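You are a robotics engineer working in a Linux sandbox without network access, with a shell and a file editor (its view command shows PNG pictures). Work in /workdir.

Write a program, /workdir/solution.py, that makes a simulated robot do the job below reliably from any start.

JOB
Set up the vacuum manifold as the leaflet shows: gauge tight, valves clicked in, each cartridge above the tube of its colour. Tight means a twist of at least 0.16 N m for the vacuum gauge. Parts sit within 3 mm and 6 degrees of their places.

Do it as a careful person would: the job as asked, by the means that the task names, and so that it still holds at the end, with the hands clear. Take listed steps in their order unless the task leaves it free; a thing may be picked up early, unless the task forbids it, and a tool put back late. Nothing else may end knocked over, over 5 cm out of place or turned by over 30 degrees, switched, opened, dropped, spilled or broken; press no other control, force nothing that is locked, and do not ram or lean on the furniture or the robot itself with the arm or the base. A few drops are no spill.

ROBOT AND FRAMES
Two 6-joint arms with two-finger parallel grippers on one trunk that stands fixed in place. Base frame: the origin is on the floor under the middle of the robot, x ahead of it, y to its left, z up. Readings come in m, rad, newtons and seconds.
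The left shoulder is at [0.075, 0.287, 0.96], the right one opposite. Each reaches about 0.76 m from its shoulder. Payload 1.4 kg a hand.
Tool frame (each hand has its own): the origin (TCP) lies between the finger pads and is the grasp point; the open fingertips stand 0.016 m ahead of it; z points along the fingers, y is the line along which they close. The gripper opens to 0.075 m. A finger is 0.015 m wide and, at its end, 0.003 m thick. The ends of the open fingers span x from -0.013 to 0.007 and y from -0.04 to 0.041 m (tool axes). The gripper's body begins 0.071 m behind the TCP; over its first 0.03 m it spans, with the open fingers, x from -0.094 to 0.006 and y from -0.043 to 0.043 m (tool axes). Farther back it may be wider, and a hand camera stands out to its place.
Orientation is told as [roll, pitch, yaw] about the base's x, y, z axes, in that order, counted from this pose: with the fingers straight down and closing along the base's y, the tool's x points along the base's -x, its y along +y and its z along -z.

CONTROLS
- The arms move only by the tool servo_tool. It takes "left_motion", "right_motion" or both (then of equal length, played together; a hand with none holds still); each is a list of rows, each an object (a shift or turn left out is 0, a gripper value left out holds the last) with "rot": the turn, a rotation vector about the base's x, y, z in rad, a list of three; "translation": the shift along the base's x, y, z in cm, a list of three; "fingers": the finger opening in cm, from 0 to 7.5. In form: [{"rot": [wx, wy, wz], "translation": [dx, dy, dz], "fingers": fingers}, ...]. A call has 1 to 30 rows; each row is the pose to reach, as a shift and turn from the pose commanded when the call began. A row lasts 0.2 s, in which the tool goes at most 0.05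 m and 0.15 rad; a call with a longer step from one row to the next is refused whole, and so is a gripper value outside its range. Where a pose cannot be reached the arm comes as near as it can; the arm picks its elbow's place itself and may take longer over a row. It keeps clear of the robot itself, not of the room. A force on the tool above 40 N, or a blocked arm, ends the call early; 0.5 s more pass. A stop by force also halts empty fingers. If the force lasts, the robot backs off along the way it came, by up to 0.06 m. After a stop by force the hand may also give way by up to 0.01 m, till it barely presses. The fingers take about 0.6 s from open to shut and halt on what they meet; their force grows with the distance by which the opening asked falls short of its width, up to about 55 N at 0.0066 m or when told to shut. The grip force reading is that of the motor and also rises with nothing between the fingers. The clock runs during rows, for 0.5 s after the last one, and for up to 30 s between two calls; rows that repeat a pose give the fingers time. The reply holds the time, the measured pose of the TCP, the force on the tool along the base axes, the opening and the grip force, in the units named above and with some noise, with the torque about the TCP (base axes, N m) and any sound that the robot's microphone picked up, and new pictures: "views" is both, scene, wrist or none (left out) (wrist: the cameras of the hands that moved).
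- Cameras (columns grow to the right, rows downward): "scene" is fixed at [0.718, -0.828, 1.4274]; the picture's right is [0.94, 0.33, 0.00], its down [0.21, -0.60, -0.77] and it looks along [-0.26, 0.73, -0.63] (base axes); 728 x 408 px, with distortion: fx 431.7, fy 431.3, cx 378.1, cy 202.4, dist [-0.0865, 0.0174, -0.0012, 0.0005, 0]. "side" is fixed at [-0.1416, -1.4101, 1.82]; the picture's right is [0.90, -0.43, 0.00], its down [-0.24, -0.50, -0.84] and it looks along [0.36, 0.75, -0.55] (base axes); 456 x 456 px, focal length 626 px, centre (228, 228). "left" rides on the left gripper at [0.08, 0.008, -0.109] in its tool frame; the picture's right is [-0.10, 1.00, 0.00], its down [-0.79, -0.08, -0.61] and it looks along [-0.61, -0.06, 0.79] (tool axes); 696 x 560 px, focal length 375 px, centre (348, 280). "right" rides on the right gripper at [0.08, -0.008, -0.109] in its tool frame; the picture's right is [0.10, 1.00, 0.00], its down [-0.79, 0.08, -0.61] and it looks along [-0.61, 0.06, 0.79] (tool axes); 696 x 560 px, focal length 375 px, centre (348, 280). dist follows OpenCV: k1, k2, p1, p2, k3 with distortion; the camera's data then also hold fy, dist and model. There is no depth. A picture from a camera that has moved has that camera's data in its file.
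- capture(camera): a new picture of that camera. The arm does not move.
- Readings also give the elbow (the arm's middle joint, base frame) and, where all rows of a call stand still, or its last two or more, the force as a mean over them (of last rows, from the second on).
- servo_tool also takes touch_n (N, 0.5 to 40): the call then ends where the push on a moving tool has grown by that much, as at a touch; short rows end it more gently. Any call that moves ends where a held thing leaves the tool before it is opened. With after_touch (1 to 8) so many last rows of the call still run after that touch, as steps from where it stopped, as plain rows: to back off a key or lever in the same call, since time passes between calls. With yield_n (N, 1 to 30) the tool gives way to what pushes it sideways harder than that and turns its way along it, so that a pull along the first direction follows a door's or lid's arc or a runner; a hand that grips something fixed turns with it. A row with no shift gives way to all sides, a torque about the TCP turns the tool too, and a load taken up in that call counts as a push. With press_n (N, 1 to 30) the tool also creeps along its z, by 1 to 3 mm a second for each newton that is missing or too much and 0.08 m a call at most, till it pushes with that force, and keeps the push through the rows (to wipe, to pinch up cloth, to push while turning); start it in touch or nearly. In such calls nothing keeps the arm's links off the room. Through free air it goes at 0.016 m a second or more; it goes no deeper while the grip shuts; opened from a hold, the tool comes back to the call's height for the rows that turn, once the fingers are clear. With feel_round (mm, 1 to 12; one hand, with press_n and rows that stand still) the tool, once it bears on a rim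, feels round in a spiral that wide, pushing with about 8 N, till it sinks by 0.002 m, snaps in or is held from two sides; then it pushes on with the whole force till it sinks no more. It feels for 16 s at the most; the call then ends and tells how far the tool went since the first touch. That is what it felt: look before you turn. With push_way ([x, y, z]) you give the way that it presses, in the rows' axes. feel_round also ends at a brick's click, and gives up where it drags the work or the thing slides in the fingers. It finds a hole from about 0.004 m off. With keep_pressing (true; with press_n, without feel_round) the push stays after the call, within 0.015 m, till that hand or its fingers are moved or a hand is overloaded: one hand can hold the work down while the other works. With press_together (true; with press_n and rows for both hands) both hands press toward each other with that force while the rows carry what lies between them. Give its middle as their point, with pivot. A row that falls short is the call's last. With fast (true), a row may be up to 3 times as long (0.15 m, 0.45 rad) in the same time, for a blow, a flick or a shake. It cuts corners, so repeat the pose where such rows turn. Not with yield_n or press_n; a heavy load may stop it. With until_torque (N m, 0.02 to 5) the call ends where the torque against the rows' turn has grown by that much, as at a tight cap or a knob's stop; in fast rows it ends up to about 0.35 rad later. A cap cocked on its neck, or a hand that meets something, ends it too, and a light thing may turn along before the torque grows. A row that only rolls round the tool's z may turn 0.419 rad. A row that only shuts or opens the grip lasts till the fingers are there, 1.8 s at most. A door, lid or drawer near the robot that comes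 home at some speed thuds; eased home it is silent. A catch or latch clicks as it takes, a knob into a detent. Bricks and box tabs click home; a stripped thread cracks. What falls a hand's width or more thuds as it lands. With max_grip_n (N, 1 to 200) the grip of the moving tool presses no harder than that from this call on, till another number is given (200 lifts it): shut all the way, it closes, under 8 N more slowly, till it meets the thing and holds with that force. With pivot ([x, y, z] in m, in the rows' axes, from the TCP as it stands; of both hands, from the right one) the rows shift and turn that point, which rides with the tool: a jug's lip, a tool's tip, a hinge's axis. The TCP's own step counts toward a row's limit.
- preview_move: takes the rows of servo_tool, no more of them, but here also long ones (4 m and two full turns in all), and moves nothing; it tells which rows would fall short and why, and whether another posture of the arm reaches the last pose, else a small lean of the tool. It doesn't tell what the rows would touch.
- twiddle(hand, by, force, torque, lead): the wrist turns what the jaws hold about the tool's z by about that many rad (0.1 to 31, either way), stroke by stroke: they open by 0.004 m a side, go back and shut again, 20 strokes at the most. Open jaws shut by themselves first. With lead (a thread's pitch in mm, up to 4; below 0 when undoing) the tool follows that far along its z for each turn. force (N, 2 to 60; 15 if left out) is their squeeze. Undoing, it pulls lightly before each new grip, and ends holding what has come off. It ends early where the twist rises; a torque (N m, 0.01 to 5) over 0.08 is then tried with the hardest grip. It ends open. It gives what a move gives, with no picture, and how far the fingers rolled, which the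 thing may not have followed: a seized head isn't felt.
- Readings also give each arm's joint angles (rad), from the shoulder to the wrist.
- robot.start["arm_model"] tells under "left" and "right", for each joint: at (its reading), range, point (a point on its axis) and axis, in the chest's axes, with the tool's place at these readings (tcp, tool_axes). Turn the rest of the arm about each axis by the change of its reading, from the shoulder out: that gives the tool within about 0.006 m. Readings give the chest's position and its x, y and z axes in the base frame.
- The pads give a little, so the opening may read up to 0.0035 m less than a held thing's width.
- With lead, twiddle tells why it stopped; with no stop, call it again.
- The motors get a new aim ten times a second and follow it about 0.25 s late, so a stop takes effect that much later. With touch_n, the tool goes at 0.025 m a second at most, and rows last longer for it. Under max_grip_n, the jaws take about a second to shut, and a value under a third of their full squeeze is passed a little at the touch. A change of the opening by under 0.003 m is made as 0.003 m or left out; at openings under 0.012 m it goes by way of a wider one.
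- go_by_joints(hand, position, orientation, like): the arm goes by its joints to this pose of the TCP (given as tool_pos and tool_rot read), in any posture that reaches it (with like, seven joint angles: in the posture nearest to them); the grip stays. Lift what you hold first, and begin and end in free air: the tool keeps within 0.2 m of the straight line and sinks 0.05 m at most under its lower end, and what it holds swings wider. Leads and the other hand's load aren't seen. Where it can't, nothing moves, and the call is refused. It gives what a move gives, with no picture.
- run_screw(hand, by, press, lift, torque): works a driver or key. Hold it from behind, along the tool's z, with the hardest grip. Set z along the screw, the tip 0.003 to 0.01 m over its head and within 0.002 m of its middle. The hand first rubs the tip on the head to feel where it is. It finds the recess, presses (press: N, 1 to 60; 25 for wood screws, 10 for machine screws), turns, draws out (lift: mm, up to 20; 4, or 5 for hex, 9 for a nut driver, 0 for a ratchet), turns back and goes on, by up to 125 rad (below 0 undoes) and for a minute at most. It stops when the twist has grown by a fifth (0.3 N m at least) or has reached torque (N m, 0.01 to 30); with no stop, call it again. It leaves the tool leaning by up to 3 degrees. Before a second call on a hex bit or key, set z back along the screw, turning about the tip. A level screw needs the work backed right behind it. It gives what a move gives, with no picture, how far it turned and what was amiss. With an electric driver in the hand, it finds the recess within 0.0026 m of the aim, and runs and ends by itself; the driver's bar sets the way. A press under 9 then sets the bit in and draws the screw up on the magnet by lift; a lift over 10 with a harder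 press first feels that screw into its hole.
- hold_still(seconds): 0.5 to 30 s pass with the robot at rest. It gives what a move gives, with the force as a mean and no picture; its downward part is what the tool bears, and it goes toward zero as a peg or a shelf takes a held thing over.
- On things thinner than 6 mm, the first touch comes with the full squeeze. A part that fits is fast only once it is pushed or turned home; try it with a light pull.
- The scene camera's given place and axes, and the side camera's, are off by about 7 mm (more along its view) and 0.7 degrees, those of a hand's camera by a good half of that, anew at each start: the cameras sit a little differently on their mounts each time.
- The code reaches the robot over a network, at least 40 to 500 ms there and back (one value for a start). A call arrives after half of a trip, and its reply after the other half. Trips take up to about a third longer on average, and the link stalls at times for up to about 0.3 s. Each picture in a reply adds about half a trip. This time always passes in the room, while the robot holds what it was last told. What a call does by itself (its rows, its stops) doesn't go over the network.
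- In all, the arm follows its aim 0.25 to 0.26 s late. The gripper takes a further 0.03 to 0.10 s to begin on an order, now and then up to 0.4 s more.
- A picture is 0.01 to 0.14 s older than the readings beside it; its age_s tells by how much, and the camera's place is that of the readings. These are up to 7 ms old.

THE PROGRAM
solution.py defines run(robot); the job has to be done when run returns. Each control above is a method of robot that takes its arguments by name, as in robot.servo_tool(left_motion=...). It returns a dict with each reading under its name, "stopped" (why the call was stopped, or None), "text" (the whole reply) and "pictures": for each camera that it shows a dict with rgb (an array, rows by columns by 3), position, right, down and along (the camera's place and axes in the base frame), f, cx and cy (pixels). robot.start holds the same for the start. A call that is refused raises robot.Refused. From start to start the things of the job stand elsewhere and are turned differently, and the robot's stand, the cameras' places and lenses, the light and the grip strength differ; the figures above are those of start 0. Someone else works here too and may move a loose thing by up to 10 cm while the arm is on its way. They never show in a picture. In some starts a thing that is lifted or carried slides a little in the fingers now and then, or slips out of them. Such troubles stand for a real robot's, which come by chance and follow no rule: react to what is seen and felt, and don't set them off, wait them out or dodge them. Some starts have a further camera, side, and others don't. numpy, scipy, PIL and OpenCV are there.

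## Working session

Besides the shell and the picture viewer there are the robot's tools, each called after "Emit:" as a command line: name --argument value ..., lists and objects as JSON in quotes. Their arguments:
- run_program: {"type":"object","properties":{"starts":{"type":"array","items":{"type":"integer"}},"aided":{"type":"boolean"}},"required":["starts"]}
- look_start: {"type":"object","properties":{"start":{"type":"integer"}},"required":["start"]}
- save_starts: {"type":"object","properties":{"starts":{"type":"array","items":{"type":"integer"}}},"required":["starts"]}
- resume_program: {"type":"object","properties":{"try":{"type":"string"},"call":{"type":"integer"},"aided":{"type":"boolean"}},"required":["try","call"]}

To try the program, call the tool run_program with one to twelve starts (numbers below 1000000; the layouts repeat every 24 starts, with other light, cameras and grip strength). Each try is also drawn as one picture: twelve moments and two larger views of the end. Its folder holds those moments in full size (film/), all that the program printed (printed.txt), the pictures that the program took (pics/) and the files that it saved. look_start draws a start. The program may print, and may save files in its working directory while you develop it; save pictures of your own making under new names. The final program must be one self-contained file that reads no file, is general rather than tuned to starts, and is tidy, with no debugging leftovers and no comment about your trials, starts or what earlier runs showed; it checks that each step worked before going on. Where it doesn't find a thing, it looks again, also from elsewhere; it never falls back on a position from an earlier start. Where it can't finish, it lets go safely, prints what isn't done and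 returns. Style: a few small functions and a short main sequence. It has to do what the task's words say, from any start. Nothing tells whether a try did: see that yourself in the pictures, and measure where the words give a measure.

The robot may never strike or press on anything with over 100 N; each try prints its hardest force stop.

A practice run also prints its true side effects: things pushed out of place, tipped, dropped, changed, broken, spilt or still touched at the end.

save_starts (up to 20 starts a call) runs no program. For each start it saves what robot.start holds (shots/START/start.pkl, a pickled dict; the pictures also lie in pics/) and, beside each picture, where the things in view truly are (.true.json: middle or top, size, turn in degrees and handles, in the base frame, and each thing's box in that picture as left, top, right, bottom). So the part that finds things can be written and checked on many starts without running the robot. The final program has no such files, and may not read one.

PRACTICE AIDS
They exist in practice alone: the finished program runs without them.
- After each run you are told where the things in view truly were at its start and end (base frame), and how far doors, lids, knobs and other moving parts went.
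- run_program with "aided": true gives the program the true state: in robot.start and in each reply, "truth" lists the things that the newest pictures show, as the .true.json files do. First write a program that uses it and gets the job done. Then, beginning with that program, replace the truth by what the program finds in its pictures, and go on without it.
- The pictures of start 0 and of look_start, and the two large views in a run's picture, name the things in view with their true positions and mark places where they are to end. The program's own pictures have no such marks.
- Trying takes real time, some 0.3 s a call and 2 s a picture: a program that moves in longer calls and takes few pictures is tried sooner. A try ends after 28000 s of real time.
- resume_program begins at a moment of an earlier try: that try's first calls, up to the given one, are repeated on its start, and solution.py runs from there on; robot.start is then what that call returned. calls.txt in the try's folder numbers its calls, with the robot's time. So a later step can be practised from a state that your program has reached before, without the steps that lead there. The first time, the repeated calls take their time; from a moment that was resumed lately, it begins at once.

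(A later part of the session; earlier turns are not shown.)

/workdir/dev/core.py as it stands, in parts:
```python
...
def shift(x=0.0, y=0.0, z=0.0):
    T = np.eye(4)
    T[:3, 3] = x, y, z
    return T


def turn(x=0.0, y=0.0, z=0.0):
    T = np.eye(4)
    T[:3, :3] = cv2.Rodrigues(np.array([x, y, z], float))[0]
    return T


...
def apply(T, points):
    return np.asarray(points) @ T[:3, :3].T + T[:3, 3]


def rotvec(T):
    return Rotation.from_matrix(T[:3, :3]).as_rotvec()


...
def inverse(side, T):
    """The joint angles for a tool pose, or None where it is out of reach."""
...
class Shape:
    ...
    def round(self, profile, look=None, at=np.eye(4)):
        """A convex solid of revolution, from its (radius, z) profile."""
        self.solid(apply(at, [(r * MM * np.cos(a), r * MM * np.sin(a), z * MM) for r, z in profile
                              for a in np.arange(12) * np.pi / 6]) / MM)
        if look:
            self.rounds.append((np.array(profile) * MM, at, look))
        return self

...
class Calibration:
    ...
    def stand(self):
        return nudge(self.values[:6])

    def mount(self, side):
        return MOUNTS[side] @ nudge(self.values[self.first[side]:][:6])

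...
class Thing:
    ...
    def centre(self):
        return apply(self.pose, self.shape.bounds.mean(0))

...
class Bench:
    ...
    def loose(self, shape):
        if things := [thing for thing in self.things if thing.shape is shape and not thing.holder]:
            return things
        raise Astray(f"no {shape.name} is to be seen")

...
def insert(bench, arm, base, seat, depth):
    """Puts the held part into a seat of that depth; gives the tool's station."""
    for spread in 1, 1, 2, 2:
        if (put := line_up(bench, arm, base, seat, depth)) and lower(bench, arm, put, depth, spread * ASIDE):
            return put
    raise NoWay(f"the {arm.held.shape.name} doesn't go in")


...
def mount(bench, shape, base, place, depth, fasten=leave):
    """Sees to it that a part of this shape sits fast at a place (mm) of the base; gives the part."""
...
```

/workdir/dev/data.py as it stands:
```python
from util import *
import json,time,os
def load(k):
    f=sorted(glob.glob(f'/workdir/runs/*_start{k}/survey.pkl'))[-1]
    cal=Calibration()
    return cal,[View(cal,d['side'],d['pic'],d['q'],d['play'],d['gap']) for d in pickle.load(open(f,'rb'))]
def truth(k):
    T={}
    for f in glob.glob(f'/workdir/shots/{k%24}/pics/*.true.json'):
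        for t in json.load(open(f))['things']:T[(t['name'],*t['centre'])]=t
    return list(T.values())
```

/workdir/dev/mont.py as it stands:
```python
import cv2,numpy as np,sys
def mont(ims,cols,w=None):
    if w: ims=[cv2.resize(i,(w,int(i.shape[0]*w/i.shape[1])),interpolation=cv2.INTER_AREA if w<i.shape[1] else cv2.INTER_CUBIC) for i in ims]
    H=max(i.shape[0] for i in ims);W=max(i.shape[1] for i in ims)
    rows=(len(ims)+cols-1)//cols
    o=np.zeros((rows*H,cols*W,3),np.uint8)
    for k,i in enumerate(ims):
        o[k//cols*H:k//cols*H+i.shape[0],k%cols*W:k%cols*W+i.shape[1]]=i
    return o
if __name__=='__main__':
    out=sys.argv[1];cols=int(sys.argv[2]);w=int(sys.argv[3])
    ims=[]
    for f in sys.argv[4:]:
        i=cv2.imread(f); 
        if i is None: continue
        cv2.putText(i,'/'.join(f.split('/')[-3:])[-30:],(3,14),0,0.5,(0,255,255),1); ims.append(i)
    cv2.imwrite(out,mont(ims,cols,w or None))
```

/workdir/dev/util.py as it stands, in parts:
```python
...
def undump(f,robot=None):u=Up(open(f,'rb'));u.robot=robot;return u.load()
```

```bash
cd /workdir/dev; python3 - <<'E'
from data import *
b,arm,views,things,tr=undump('/workdir/runs/036_start0/fit0856.pkl');v=views[0]
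st=b.loose(STAND)[0];c=things[0]
px=np.array([(543,178),(569,84),(608,145),(612,79),(690,151),(702,84),(748,163),(799,94)],float)
for sy in 1,-1:
  P=np.vstack([apply(c.pose,[(0,0,.073),(0,0,0)]),apply(st.pose,np.array([(80,52*sy,20),(40,52*sy,20),(80,0,20),(40,0,20),(80,-52*sy,20),(40,-52*sy,20)])*MM)])
  K=np.array([[v.f,0,v.centre[0]],[0,v.f,v.centre[1]],[0,0,1]]);C=inv(v.camera)
  k=[0,1,2,3,4,5,7];u=(px-[418,0])/.6
  ok,r,t=cv2.solvePnP(P[k],u[k],K,None,rotvec(C).reshape(3,1).copy(),C[:3,3].reshape(3,1).copy(),True)
  T=inv(shift(*t.ravel())@turn(*r.ravel()));tool=T@inv(b.calibration.mount('right'))
  print(abs(cv2.projectPoints(P,r,t,K,None)[0][:,0]-u).max(1).round(),(tool-v.pose)[:3,3],rotvec(inv(v.pose)@tool),inverse('right',inv(b.calibration.stand())@tool),v.joints)
E
python3 - <<'E'
import cv2,sys
sys.path.insert(0,'/workdir/dev')
from mont import mont
import glob
F=sorted(glob.glob('/workdir/runs/036_start0/pics/9[12]*.png'));print([f[-14:] for f in F])
E
```

```text
[ 33. 128.  77. 115.  71.  35. 186. 196.] [-0.0258 -0.0131 -0.0609] [-1.3849 -0.4442 -0.8224] None [ 0.3627  1.1917  0.7136  1.0146  1.8682 -1.1962]
[ 4.  8.  6.  4.  2.  2. 50.  2.] [-0.0581 -0.0209 -0.0437] [-0.0687  0.1098 -0.0438] [ 0.3885  1.0557  1.1792  0.805   1.9484 -1.1761] [ 0.3627  1.1917  0.7136  1.0146  1.8682 -1.1962]
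['/911_right.png', '/913_right.png', '/915_right.png', '/917_right.png', '/920_right.png', '/923_right.png', 's/926_left.png', 's/928_left.png']
```

```bash
cd /workdir; wc -l src/*.py; nproc; free -g; ls runs | tail -20
```

```text
  145 src/a_geometry.py
  114 src/b_shapes.py
   86 src/c_parts.py
  346 src/d_vision.py
   58 src/d_vision2.py
   76 src/d_vision3.py
  191 src/e_arms.py
   77 src/f_room.py
  124 src/g_grasp.py
  165 src/h_bench.py
  368 src/i_handling.py
  192 src/j_job.py
 1942 total
2
               total        used        free      shared  buff/cache   available
Mem:               3           0           3           0           0           3
Swap:              0           0           0
033_start121
033_start145
033_start169
033_start25
033_start49
033_start73
033_start97
034_start0
035_start12
036_start0
036_start11
036_start12
036_start14
036_start19
036_start3
036_start4
036_start5
036_start6
036_start7
037_start0
```

```bash
cd /workdir; cat src/a_geometry.py src/b_shapes.py src/c_parts.py
```

```text
"""Sets up the vacuum manifold with both arms, guided by the hand cameras."""
import itertools
from collections import Counter, namedtuple
from contextlib import suppress
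from functools import cached_property, partial
from operator import itemgetter

import cv2
import numpy as np
from scipy.sparse.csgraph import dijkstra
from scipy.spatial import ConvexHull
from scipy.spatial.distance import cdist
from scipy.spatial.transform import Rotation

MM = 0.001
TABLE = 0.74
UP = np.array([0.0, 0.0, 1.0])
inv, norm = np.linalg.inv, np.linalg.norm


# ---------------------------------------------------------------- poses

def shift(x=0.0, y=0.0, z=0.0):
    T = np.eye(4)
    T[:3, 3] = x, y, z
    return T


def turn(x=0.0, y=0.0, z=0.0):
    T = np.eye(4)
    T[:3, :3] = cv2.Rodrigues(np.array([x, y, z], float))[0]
    return T


def frame(x_axis, z_axis, origin):
    z = unit(z_axis)
    y = unit(np.cross(z, x_axis))
    T = shift(*origin)
    T[:3, :3] = np.column_stack([np.cross(y, z), y, z])
    return T


def unit(v):
    return v / np.maximum(norm(v, axis=-1, keepdims=True), 1e-12)


def apply(T, points):
    return np.asarray(points) @ T[:3, :3].T + T[:3, 3]


def rotvec(T):
    return Rotation.from_matrix(T[:3, :3]).as_rotvec()


def nudge(six):
    return shift(*six[:3]) @ turn(*six[3:])


def blend(A, B, part):
    origin = A[:3, 3] + part * (B[:3, 3] - A[:3, 3])
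    return shift(*origin) @ turn(*part * rotvec(B @ inv(A))) @ shift(*-A[:3, 3]) @ A


def adjoint(T):
    """Turns a small motion (shift, turn) in the axes of T into one in the base frame."""
    R = T[:3, :3]
    return np.block([[R, np.cross(T[:3, 3], R.T).T], [np.zeros((3, 3)), R]])


def heading(v):
    return np.arctan2(v[1], v[0])


# ---------------------------------------------------------------- kinematics

SIGN = {"left": 1, "right": -1}
LOWER = np.array([-2.583, -1.535, 0.30, -1.535, 0.035, -2.059])
UPPER = np.array([3.019, 2.059, 3.054, 1.535, 3.106, 2.059])
STIFFNESS = np.array([80.0, 80.0, 80.0, 10.0, 10.0, 10.0])
UPPER_ARM, FOREARM, WRIST, HAND = 0.264, (0.245, 0.06), 0.074, (0.044, 0.1663)
LINK_MASSES = ((1, 1.4, (0, 0, 0.13)), (2, 1.0, (0.12, 0, 0.055)), (3, 0.45, (0, 0, -0.05)),
               (4, 0.4, (0, 0, -0.02)), (6, 0.75, (-0.035, 0, -0.09)))
DOWN = np.diag([-1.0, 1.0, -1.0, 1.0])


def shoulder(side):
    return np.array([0.06, 0.3 * SIGN[side], 0.96])


def links(side, q):
    """The frames of the six joints and of the tool."""
    s, half = SIGN[side], np.pi / 2
    steps = (shift(*shoulder(side)) @ turn(z=-s * q[0]), shift(x=0.02) @ turn(y=q[1]),
             shift(z=UPPER_ARM) @ turn(y=q[2] - half), shift(FOREARM[0], 0, FOREARM[1]) @ turn(y=q[3] - half),
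             shift(z=-WRIST) @ turn(x=s * (q[4] - half)), turn(z=s * q[5]), shift(-HAND[0], 0, -HAND[1]) @ DOWN)
    return list(itertools.accumulate(steps, np.matmul))


def forward(side, q):
    return links(side, q)[-1]


def inverse(side, T):
    """The joint angles for a tool pose, or None where it is out of reach."""
    s = SIGN[side]
    w = T[:3, 3] - HAND[0] * T[:3, 0] - HAND[1] * T[:3, 2] - shoulder(side)
    M = turn(z=-heading(w)) @ T @ DOWN
    pitch = np.arctan2(M[0, 2], M[2, 2])
    r, z = np.hypot(w[0], w[1]) - 0.02 + WRIST * np.sin(pitch), w[2] + WRIST * np.cos(pitch)
    a, b = UPPER_ARM, np.hypot(*FOREARM)
    cosine = (r * r + z * z - a * a - b * b) / (2 * a * b)
    if abs(cosine) > 1:
        return None
    bend = np.arccos(cosine)
    q2 = np.arctan2(r, z) - np.arctan2(b * np.sin(bend), a + b * cosine)
    q3 = bend + heading(FOREARM)
    return np.array([-s * heading(w), q2, q3, pitch - q2 - q3 + np.pi,
                     np.pi / 2 - s * np.arcsin(np.clip(M[1, 2], -1, 1)), s * np.arctan2(M[1, 0], M[1, 1])])


def screws(side, q):
    """The motion (shift at the base's origin, turn) that each joint gives; one column a joint."""
    s, frames = SIGN[side], links(side, q)
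    local = ((0, 0, -s), (0, 1, 0), (0, 1, 0), (0, 1, 0), (s, 0, 0), (0, 0, s))
    axes = np.array([T[:3, :3] @ axis for T, axis in zip(frames, local)])
    return np.hstack([np.cross([T[:3, 3] for T in frames[:6]], axes), axes]).T


def torques(side, q, force, point):
    return screws(side, q).T @ np.r_[force, np.cross(point, force)]


def gravity(side, q):
    frames, S, load = links(side, q), screws(side, q), np.zeros(6)
    for link, mass, centre in LINK_MASSES:
        x, y, _ = apply(frames[link], centre)
        load[:link + 1] += 9.81 * mass * (S.T @ [0, 0, -1, -y, x, 0])[:link + 1]
    return load


def joint_readings(side, reply):
    """The joint angles of a reply, made finer by the tool's position."""
    q = np.delete(reply[side + "_joint angles"], 2)
    tip, S = forward(side, q)[:3, 3], screws(side, q)
    return q + np.linalg.lstsq(S[:3] + np.cross(S[3:].T, tip).T, reply[side + "_tool_pos"] - tip, rcond=None)[0]


# ---------------------------------------------------------------- shapes (figures in mm)

class Shape:
    """Convex solids, for hiding and clearance, and the edges that a picture shows of them.

    Each edge has a look: the picture channel that rises towards the edge's inner side.
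    """

    def __init__(self, name="", clear=False):
        self.name, self.clear, self.solids, self.lines, self.rounds, self.rings = name, clear, [], [], [], []

    def solid(self, corners, look=None):
        corners = np.array(corners, float) * MM
        hull = ConvexHull(corners)
        planes = np.unique(hull.equations.round(6), axis=0)
        self.solids.append((planes, corners[hull.vertices]))
        on = np.abs(corners @ planes[:, :3].T + planes[:, 3]) < 0.005 * MM
        for i, j in itertools.combinations(hull.vertices if look else (), 2):
            faces = planes[on[i] & on[j], :3]
            if len(faces) == 2 and faces[0] @ faces[1] < 0.97:
                self.lines.append((corners[i], corners[j], faces, look))
        return self

    def box(self, xs, ys, zs, look=None, bevel=0):
        cuts = ((bevel, 0), (0, bevel)) if bevel else ((0, 0),)
        return self.solid([(x - np.sign(x) * u, y - np.sign(y) * v, z)
                           for x in xs for y in ys for z in zs for u, v in cuts], look)

    def wires(self, xs, ys, zs):
        """The edges of a box of glass."""
        self.lines += [(a, b, np.vstack([np.eye(3), -np.eye(3), faces]), "any")
                       for a, b, faces, _ in Shape().box(xs, ys, zs, "any").lines]
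        return self

    def round(self, profile, look=None, at=np.eye(4)):
        """A convex solid of revolution, from its (radius, z) profile."""
        self.solid(apply(at, [(r * MM * np.cos(a), r * MM * np.sin(a), z * MM) for r, z in profile
                              for a in np.arange(12) * np.pi / 6]) / MM)
        if look:
            self.rounds.append((np.array(profile) * MM, at, look))
        return self

    def ring(self, x, y, z, radius, look):
        self.rings.append((np.array([x, y, z]) * MM, radius * MM, look))
        return self

    @cached_property
    def bounds(self):
        corners = np.vstack([corners for _, corners in self.solids])
        return np.array([corners.min(0), corners.max(0)])

    @cached_property
    def skin(self):
        """Points all over its surface; they lie closer on small solids."""
        patches = []
        for _, corners in self.solids:
            step = np.clip(norm(np.ptp(corners, axis=0)) / 10, 3 * MM, 14 * MM)
            points = np.vstack([corners] + [mesh(corners[face], step / 2) for face in ConvexHull(corners).simplices])
            patches += [corners, points[np.unique((points / step).round(), axis=0, return_index=True)[1]]]
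        return np.unique(np.vstack(patches), axis=0)

    def may_hide(self, eye, points):
        rays, middle = points - eye, self.bounds.mean(0) - eye
        along = (rays @ middle / (rays ** 2).sum(1)).clip(0, 1)
        return not self.clear and (norm(rays * along[:, None] - middle, axis=1) < norm(np.ptp(self.bounds, axis=0)) / 2).any()

    def edges(self, eye, step):
        """Yields points, tangents, outward directions and the look of the edges seen from eye."""
        for a, b, faces, look in self.lines:
            facing = faces @ unit(eye - (a + b) / 2)
            if facing.max() > 0.05 and norm(b - a) > step:
                points, out = np.linspace(a, b, 2 * int(norm(b - a) / step) + 1)[1::2], faces.sum(0)
                top = faces[:, 2].argmax()
                if look != "light":
                    yield points, b - a, out, look if facing.min() < 0 else "any"
                elif faces[top, 2] > 0.4 and facing[top] > 0.05:
                    yield points, b - a, out - (out @ faces[top]) * faces[top], look
        for centre, radius, look in self.rings:
            out = circle(max(10, int(2 * np.pi * radius / step)))
            if unit(eye - centre)[2] > 0.2:
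                yield centre + radius * out, np.cross(UP, out), out, look
        for profile, at, look in self.rounds:
            for points, tangents, out in outline(profile, apply(inv(at), eye), step):
                yield apply(at, points), tangents @ at[:3, :3].T, out @ at[:3, :3].T, look


def mesh(triangle, step):
    count = int(norm(np.ptp(triangle, axis=0)) / step) + 1
    return np.array([(i, j, count - i - j) for i in range(count + 1) for j in range(count + 1 - i)]) @ triangle / count


def circle(count):
    angles = np.arange(count) * 2 * np.pi / count
    return np.column_stack([np.cos(angles), np.sin(angles), 0 * angles])


def outline(profile, eye, step):
    """The silhouette of a convex solid of revolution: its flanks and parts of its rims."""
    slopes = [(0, -1)] + [unit(np.array([z1 - z0, r0 - r1])) for (r0, z0), (r1, z1) in zip(profile, profile[1:])] + [(0, 1)]
    for (r0, z0), (r1, z1), (nr, nz) in zip(profile, profile[1:], slopes[1:]):
        cosine = (r0 - nz / nr * (eye[2] - z0)) / max(np.hypot(eye[0], eye[1]), 1e-9)
        for way in (1, -1) if abs(cosine) < 1 else ():
            angle = heading(eye) + way * np.arccos(cosine)
            out = np.array([np.cos(angle), np.sin(angle), 0])
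            a, b = r0 * out + z0 * UP, r1 * out + z1 * UP
            yield np.linspace(a, b, 2 * max(1, int(norm(b - a) / step)) + 1)[1::2], b - a, nr * out + nz * UP
    for (r, z), below, above in zip(profile, slopes, slopes[1:]):
        out = circle(max(10, int(2 * np.pi * r / step)))
        points = r * out + z * UP
        one, other = (nr * out + nz * UP for nr, nz in (below, above))
        rim = ((eye - points) * one).sum(1) * ((eye - points) * other).sum(1) < 0
        yield points[rim], np.cross(UP, out)[rim], (one + other)[rim]


def finger(s):
    pad = [(x, s * y, z) for x, y, z in ((6, 0, 16), (6, 2.2, 16), (-4, 0, 16), (-4, 2.2, 16), (6.5, 0.6, -15),
                                         (6.5, 7.5, -15), (-28, 0.6, -15), (-28, 7.5, -15))]
    middle = [(x, s * y, z) for x, y, z in ((6.5, 0.6, -15), (6.5, 7.5, -15), (-28, 0.6, -15), (-28, 7.5, -15),
                                            (7, 2, -42), (7, 21, -42), (-56, 2, -42), (-56, 21, -42))]
    root = [(x, s * y, z) for x, y, z in ((7, 2, -42), (7, 21, -42), (-56, 2, -42), (-56, 21, -42), (7, 2, -56), (7, 25, -56),
                                          (-94, 2, -54), (-94, 25, -54), (7, 2, -71), (7, 25, -71), (-94, 2, -71), (-94, 25, -71))]
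    return Shape().solid(pad, "dark").solid(middle).solid(root)


FINGERS = {s: finger(s) for s in (1, -1)}
PALM = Shape().box((-94, 7), (-43, 43), (-92, -62))
LINKS = {6: Shape().box((-97, 9), (-46, 46), (-95, -60)).round([(34, -198), (34, -92)], at=shift(-44 * MM))
         .solid([(x, y, z) for x, z in ((88, -97), (104, -119), (83, -135), (67, -114)) for y in (-30, 30)])
         .box((-15, 75), (-13, 13), (-125, -109)),
         3: Shape().box((-45, 58), (-40, 40), (-112, 36)).box((30, 92), (-32, 32), (-106, -42)), 2: Shape().box((-40, 245), (-42, 42), (-10, 95))}
MOUNTS = {side: frame(np.array([-0.0975 * s, 0.9952, 0]), np.array([-0.6087, -0.0597 * s, 0.7912]), (0.08, 0.008 * s, -0.109))
          for side, s in SIGN.items()}
COLOURS = ("red", "yellow", "green", "blue", "purple")
PLACES = np.arange(-60, 61, 30)


def tank_shape():
    tank, nozzle = Shape("tank", clear=True), shift(z=41.7 * MM) @ turn(y=np.pi / 2)
    tank.box((-130, 130), (-47.5, 47.5), (0, 11)).box((-116, -43), (-47.7, -47.5), (16, 31), "yellow")
    tank.wires((-130, 130), (-47.5, 47.5), (5, 109)).wires((-122, 122), (-39.5, 39.5), (11, 109))
    for s in (1, -1):
        tank.box((-130, 130), (s * 39.5, s * 47.5), (0, 109)).box((s * 122, s * 130), (-47.5, 47.5), (0, 109))
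        tank.ring(s * 116.2, 33.6, 3, 9.4, "dark").ring(s * 116.2, -33.6, 3, 9.4, "dark")
    return tank.round([(10.8, 130), (10.8, 142)], "red", nozzle).round([(3.7, 142), (3.7, 160)], "red", nozzle)


def rack_shape():
    rack = Shape("rack").box((-120.5, 120.5), (-38, 38), (0, 3.6), "light", bevel=6)
    rack.box((-90, 90), (-16, 16), (46, 52), "any").box((-85, 85), (-15, 15), (3.6, 10), "any")
    rack.box((90, 100), (-16, 16), (3.6, 92), "any").box((-100, -90), (-16, 16), (3.6, 92), "any")
    for x in PLACES:
        rack.ring(x, 0, 52, 8.3, "any")
    return rack


def cover_shape():
    cover, stud = Shape("cover").box((-135, 135), (-52.5, 52.5), (26, 34), "light"), shift(110 * MM)
    cover.box((-80, 80), (-13, 13), (34, 51), "any").box((-121, 121), (-38.5, 38.5), (0, 26))
    for x in PLACES:
        cover.ring(x, 0, 51, 2.55, "dark")
    return cover.round([(7.9, 34), (7.9, 42)], "yellow", stud).round([(3.9, 42), (3.9, 50.5)], "yellow", stud)


def stand_shape():
    stand = Shape("stand").box((-105, 105), (-75, 75), (0, 20), "any", bevel=2)
    for x, y in STAND_HOLES:
        stand.ring(x, y, 20, 2.5, "dark")
    return stand


def tube_shape(colour):
    return Shape(colour + " tube").round([(3, 0), (6, 2.5), (7.9, 7), (8, 78)], colour)


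def cartridge_shape(colour):
    cartridge = Shape(colour + " cartridge").round([(1, 0), (2.2, 1.5), (2.3, 10)], colour)
    cartridge.round([(6.1, 10.2), (7.05, 14.7)], colour).round([(7.05, 14.7), (7.05, 30.7)], "light")
    return cartridge.round([(7.05, 30.7), (7.05, 71.3)], colour).round([(9.8, 71.3), (9.8, 73)], colour)


def leaflet_shape():
    sheet = Shape("leaflet").solid([(x, y, z) for x, z in ((0, 0), (175, 300), (240, 0)) for y in (-211, 211)])
    face, foot, slope = np.array([-0.87, 0, 0.5]), np.array([0, 211, 3]) * MM, np.array([50, 0, 87]) * MM
    sheet.lines.append((foot, foot * (1, -1, 1), np.array([face, -UP]), "light"))
    for corner in foot, foot * (1, -1, 1):
        sheet.lines.append((corner, corner + slope, np.array([face, 0.3 * unit(corner) - face]), "light"))
    return sheet


STAND_HOLES = list(itertools.product(range(-80, 81, 40), (-52, 52)))
TANK, RACK, COVER, STAND, LEAFLET = tank_shape(), rack_shape(), cover_shape(), stand_shape(), leaflet_shape()
TUBES, CARTRIDGES = [tube_shape(c) for c in COLOURS], [cartridge_shape(c) for c in COLOURS]
VALVE = Shape("valve").round([(1, 0), (2.2, 1.5), (2.35, 9)], "dark").round([(6.8, 9.1), (6.8, 31)], "dark")
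SLIM = [*TUBES, *CARTRIDGES, VALVE]
GAUGE = (Shape("gauge").round([(8.4, 0), (8.4, 14)], "yellow").round([(17.8, 14), (17.8, 29)], "dark")
         .ring(0, 0, 30, 16.3, "light"))
KIT = [COVER, RACK, TANK, STAND, LEAFLET, GAUGE, *TUBES, *CARTRIDGES, *[VALVE] * 5]
SLOTS = [shift(x * MM, 0, 4 * MM) for x in range(-80, 81, 40)]
```

```bash
cd /workdir; cat src/e_arms.py src/f_room.py
```

```text
# ---------------------------------------------------------------- arms

OPEN = 0.075
DITHER = np.array([0.5, 1, -1, 1, 1, 1])
WEIGHTS = {RACK: 2.0, COVER: 3.3, GAUGE: 0.6}
MOST_LAG, MOST_TURN_LAG = 0.135, 0.43


class Trouble(Exception):
    """A step didn't go as it should."""


class NoWay(Trouble):
    """The arm can't do it from where it is, or with the grip that it has."""


class Astray(Trouble):
    """Something isn't where it was thought to be."""


class Arm:
    """One arm. Its aim and its readings q are motor angles; a posture is the joints' true angles."""

    def __init__(self, robot, side, calibration):
        self.robot, self.side, self.calibration = robot, side, calibration
        self.aim, self.opening, self.held = joint_readings(side, robot.start), OPEN, None
        self.residue, self.droop, self.bias, self.heard = np.zeros(6), np.zeros(6), np.zeros(6), ""
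        self.read(robot.start)

    def read(self, reply):
        self.reply, self.q, self.gap = reply, joint_readings(self.side, reply), reply[self.side + "_finger_gap"]
        self.play = np.clip((self.aim - self.q) / 0.002, -1, 1)
        self.terms = error_terms(self.side, self.q, self.play)

    @property
    def error(self):
        return self.calibration.error(self.side, self.terms) + self.residue

    @property
    def posture(self):
        return self.q + self.error

    @property
    def pose(self):
        return self.tool(self.posture)

    def tool(self, posture):
        return self.calibration.stand() @ forward(self.side, posture)

    def solve(self, pose):
        """The posture for a tool pose, or None where it is out of reach."""
        posture = inverse(self.side, inv(self.calibration.stand()) @ pose)
        return posture if posture is not None and self.leeway(posture).min() > 0 else None

    def reach(self, pose):
        if (posture := self.solve(pose)) is None:
            raise NoWay(f"the {self.side} arm can't reach that far")
        return posture

    def leeway(self, posture):
        """How far each motor is from its stops."""
        q = posture - self.error
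        return np.minimum(q - LOWER, UPPER - q) - 0.02

    def give(self, posture, force, point):
        """How far the motors have to be aimed beyond a posture to push with a force at a point of the tool."""
        return torques(self.side, posture, force, apply(self.tool(posture), point)) / STIFFNESS

    def aim_for(self, posture, push=None):
        """The aim at which the arm bears its load in a posture, and pushes with a force at a point."""
        self.bias = self.droop + (self.give(posture, *push) if push else 0)
        if self.held:
            middle = apply(self.held.local, self.held.shape.bounds.mean(0))
            self.bias = self.bias + self.give(posture, WEIGHTS.get(self.held.shape, 0) * UP, middle)
        return posture - self.calibration.error(self.side, error_terms(self.side, posture, np.zeros(6))) - self.residue + self.bias

    def body(self, posture, gap):
        frames = self.calibration.stand() @ np.array(links(self.side, posture))
        things = [Thing(FINGERS[s], frames[6] @ shift(y=s * gap / 2)) for s in (1, -1)]
        return things + [Thing(shape, frames[link]) for link, shape in LINKS.items()]

    def play_rows(self, aims, look=False, **options):
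        """Runs the motors through a list of aims, a row each."""
        for first in range(0, len(aims), 30):
            start, part = forward(self.side, self.aim), np.clip(aims[first:first + 30], LOWER, UPPER)
            rows = [{"translation": (100 * (T - start)[:3, 3]).tolist(), "rot": rotvec(T @ inv(start)).tolist(),
                     "fingers": 100 * self.opening} for T in (forward(self.side, aim) for aim in part)]
            try:
                reply = self.robot.servo_tool(views="wrist" if look else "none", **{self.side + "_motion": rows}, **options)
            except self.robot.Refused as refusal:
                raise NoWay(str(refusal)) from refusal
            self.aim, short = part[-1], "out of reach" in reply["text"]
            self.heard += reply["text"]
            self.read(reply)
            if reply["stopped"] or short:
                self.relax()
            if (part := self.held) and self.gap < 3 * MM:
                part.lose()
                part.local, self.held, self.opening = shift(*part.centre[:2]) @ resting(part.shape), None, 20 * MM
                raise Astray(f"the {part.shape.name} has slipped out of the hand")
            if reply["stopped"]:
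                raise Astray(f"the {self.side} arm was stopped: {reply['stopped']}")
            if short:
                raise NoWay(f"the {self.side} arm can't go there")

    def relax(self):
        """Aims the motors at where they are, after a call that didn't end as it was told."""
        self.aim, self.droop, self.bias = self.q, np.zeros(6), np.zeros(6)
        position, orientation, like = (self.reply[self.side + name] for name in ("_tool_pos", "_tool_rot", "_joint angles"))
        with suppress(self.robot.Refused):
            self.read(self.robot.go_by_joints(hand=self.side, position=list(position), orientation=list(orientation), like=list(like)))

    def follow(self, postures):
        """Swings through postures that have free room between them."""
        self.droop = self.residue = np.zeros(6)
        self.play_rows(paced(self.side, [self.aim] + [self.aim_for(posture) for posture in postures]))

    def glide(self, *poses, calm=True, push=None, step=8 * MM):
        """Moves the tool along straight lines. A fading shiver at the end frees the joints from their friction."""
        path = []
        for A, B in zip([self.tool(self.aim - self.bias + self.error), *poses], poses):
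            count = int(max(norm((B - A)[:3, 3]), 0.06 * norm(rotvec(B @ inv(A)))) / step) + 1
            path += [self.reach(blend(A, B, (k + 1) / count)) for k in range(count)]
        aims = spaced(self.side, [self.aim] + [self.aim_for(posture, push) for posture in path], 32 * MM)
        if calm:
            swings = np.r_[np.full(len(aims), 0.01), np.linspace(0.016, 0.005, 10), 0]
            aims = [aims[min(k, len(aims) - 1)] + DITHER * swing * (-1) ** k for k, swing in enumerate(swings)]
        self.play_rows(aims)

    def settle(self, pose, within=2 * MM):
        """Brings the tool to a pose in free air, and learns how the arm droops there."""
        for _ in range(3):
            self.glide(pose)
            log("  settle", (self.pose - pose)[:3, 3] / MM)
            if norm((self.pose - pose)[:3, 3]) < within:
                return
            self.droop = self.droop + 0.5 * (self.reach(pose) - self.posture)
        if norm((self.pose - pose)[:3, 3]) > 6 * MM:
            self.relax()
            raise Trouble(f"something holds the {self.side} arm back")

    def strength(self, pose, point):
        """The greatest force with which a point of the tool can press down there."""
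        posture = self.reach(pose)
        for force in range(34, 0, -1):
            aim = posture + self.give(posture, -force * UP, point)
            lag = inv(pose) @ self.tool(aim)
            if norm(lag[:3, 3]) < MOST_LAG and norm(rotvec(lag)) < MOST_TURN_LAG and self.leeway(aim).min() > 0:
                return force
        return 0

    def press(self, point, force):
        """Presses straight down with a point of the tool, and eases off again."""
        posture, ramp = self.posture, np.linspace(2, min(force, self.strength(self.pose, point)), int(force / 3) + 2)
        aims = [self.aim_for(posture, (-newtons * UP, point)) for newtons in np.r_[ramp, ramp[-1], ramp[-1], ramp[::-1], 2]]
        log("  press", ramp[-1])
        self.play_rows(spaced(self.side, [self.aim] + aims, 32 * MM))

    def grip(self, opening, force=200):
        self.opening = min(opening, OPEN)
        self.play_rows([self.aim] * (2 if opening else 4), max_grip_n=force)

    def look(self):
        self.play_rows([self.aim], look=True)
        view = View(self.calibration, self.side, self.reply["pictures"][self.side], self.q, self.play, self.gap)
        view.residue = self.residue
        view.update()
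        return view


def row_counts(side, path, step):
    """How many rows it takes to get to each of the aims of a path."""
    poses = [forward(side, q) for q in path]
    return np.cumsum([0] + [max(norm((B - A)[:3, 3]), 0.27 * norm(rotvec(B @ inv(A))), 1e-9) / step
                            for A, B in zip(poses, poses[1:])])


def spaced(side, path, step):
    """The aims after the first, with more between those that lie too far apart."""
    counts = np.ceil(np.diff(row_counts(side, path, step))).astype(int)
    return [q for a, b, count in zip(path, path[1:], counts) for q in np.linspace(a, b, count + 1)[1:]]


def paced(side, corners):
    """Aims along the corners, a row apart, with a gentle start and end."""
    path = np.vstack([corners[0]] + [np.linspace(a, b, 13)[1:] for a, b in zip(corners, corners[1:])])
    rows = row_counts(side, path, 35 * MM)
    pace = np.minimum(1, 0.35 * np.minimum(count := np.arange(1, np.ceil(rows[-1]) + 3), count[::-1]))
    return np.column_stack([np.interp(np.cumsum(pace) / pace.sum() * rows[-1], rows, joint) for joint in path.T])


# ---------------------------------------------------------------- free room

FURNITURE = [Thing(Shape().box((100, 1200), (-1200, 1200), (0, 736)), np.eye(4)),
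             Thing(Shape().box((-200, 130), (-350, 350), (0, 1015)).box((-200, 178), (-600, 600), (0, 875)), np.eye(4)),
             Thing(Shape().box((450, 800), (-900, -590), (0, 950)), np.eye(4))]
UNSEEN = Thing(Shape().box((250, 800), (-560, 560), (0, 855)), np.eye(4))


class Room:
    """What stands in one arm's way; squeeze is how far the arm may brush into the outlines of things."""

    def __init__(self, arm, things, other_arm, squeeze):
        self.arm, self.things = arm, things + other_arm
        self.spare = np.r_[np.full(len(things), -squeeze), np.full(len(other_arm), 30 * MM)]
        self.boxes = np.array([extent(apply(thing.pose, list(itertools.product(*thing.shape.bounds.T)))) for thing in self.things])

    def gaps(self, posture, gap, load=None):
        """The arm's distance from each of the things, up to 15 mm; load is what it holds."""
        body, gaps, reach = self.arm.body(posture, gap), np.full(len(self.things), 15 * MM), 15 * MM + self.spare
        if load:
            body.append(Thing(load.shape, body[2].pose @ load.local))
        for piece in body:
            points = apply(piece.pose, piece.shape.skin)
            low, high = extent(points)
            for k in np.flatnonzero(np.maximum(low - self.boxes[:, 1], self.boxes[:, 0] - high).max(1) < reach):
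                gaps[k] = min(gaps[k], self.things[k].distance(points, reach[k]).min() - self.spare[k])
        return gaps

    def route(self, goal):
        """Postures that lead freely to the goal, a short way through some random ones; or None."""
        arm, random = self.arm, np.random.default_rng(0)
        gaps = partial(self.gaps, gap=max(arm.gap, arm.opening), load=arm.held)
        ends, levers = np.array([arm.posture, goal]), np.array([0.5, 0.5, 0.4, 0.25, 0.2, 0.12])
        needs = np.array([gaps(end) - 2 * MM for end in ends])
        if (needs[1][self.spare > 0] < 0).any():
            return None

        def free(posture):
            need = (needs + 0.1 * norm((posture - ends) * levers, axis=1)[:, None]).min(0).clip(max=13 * MM)
            return (gaps(posture) > need).all()

        def open_way(a, b):
            count = int(np.abs((b - a) * levers).sum() / (20 * MM)) + 2
            return all(free(a + part * (b - a)) for part in random.permutation(np.arange(1, count) / count))

        lifted = (arm.solve(shift(z=height) @ arm.tool(end)) for end in ends for height in (0.03, 0.06, 0.09, 0.12, 0.16))
        raised = (np.r_[end[0], q, end[4:]] for end in ends for q in ((0.1, 1.8, 1.4), (0.3, 1.5, 1.3), (0.2, 1.5, 0.8)))
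        midway = (blend(*map(arm.tool, ends), part) for part in np.linspace(0, 1, 5))
        high = (arm.solve(shift(z=height - pose[2, 3]) @ pose) for pose in midway for height in (0.95, 1.02, 1.09))
        nodes, known = [*ends, *(node for node in (*lifted, *raised, *high) if node is not None and free(node))], {}
        for spread in 0, 0.03, 0.05, 0.08, 0.12:
            for part in random.uniform(-0.2, 1.2, 40 if spread else 0).clip(0, 1):
                node = ends[0] + part * (ends[1] - ends[0]) + spread * (random.normal(size=6) * 0.6 - (0, 0.8, 0.5, 0, 0, 0)) / levers
                if arm.leeway(node).min() > 0.05 and free(node):
                    nodes.append(node)
            lengths = cdist(*[np.array(nodes) * levers] * 2) + 0.01
            for _ in range(400):
                for edge in (edge for edge in known if not known[edge]):
                    lengths[edge] = lengths[edge[::-1]] = np.inf
                before, way = dijkstra(lengths, indices=1, return_predecessors=True)[1], [0]
                while before[way[-1]] >= 0:
                    way.append(before[way[-1]])
                for edge in zip(way, way[1:]):
                    known[edge] = known.get(edge) or open_way(nodes[edge[0]], nodes[edge[1]])
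                    if not known[edge]:
                        break
                else:
                    if way[-1] == 1:
                        return [nodes[k] for k in way[1:]]
                    break
        return None


def extent(points):
    return points.min(0), points.max(0)
```

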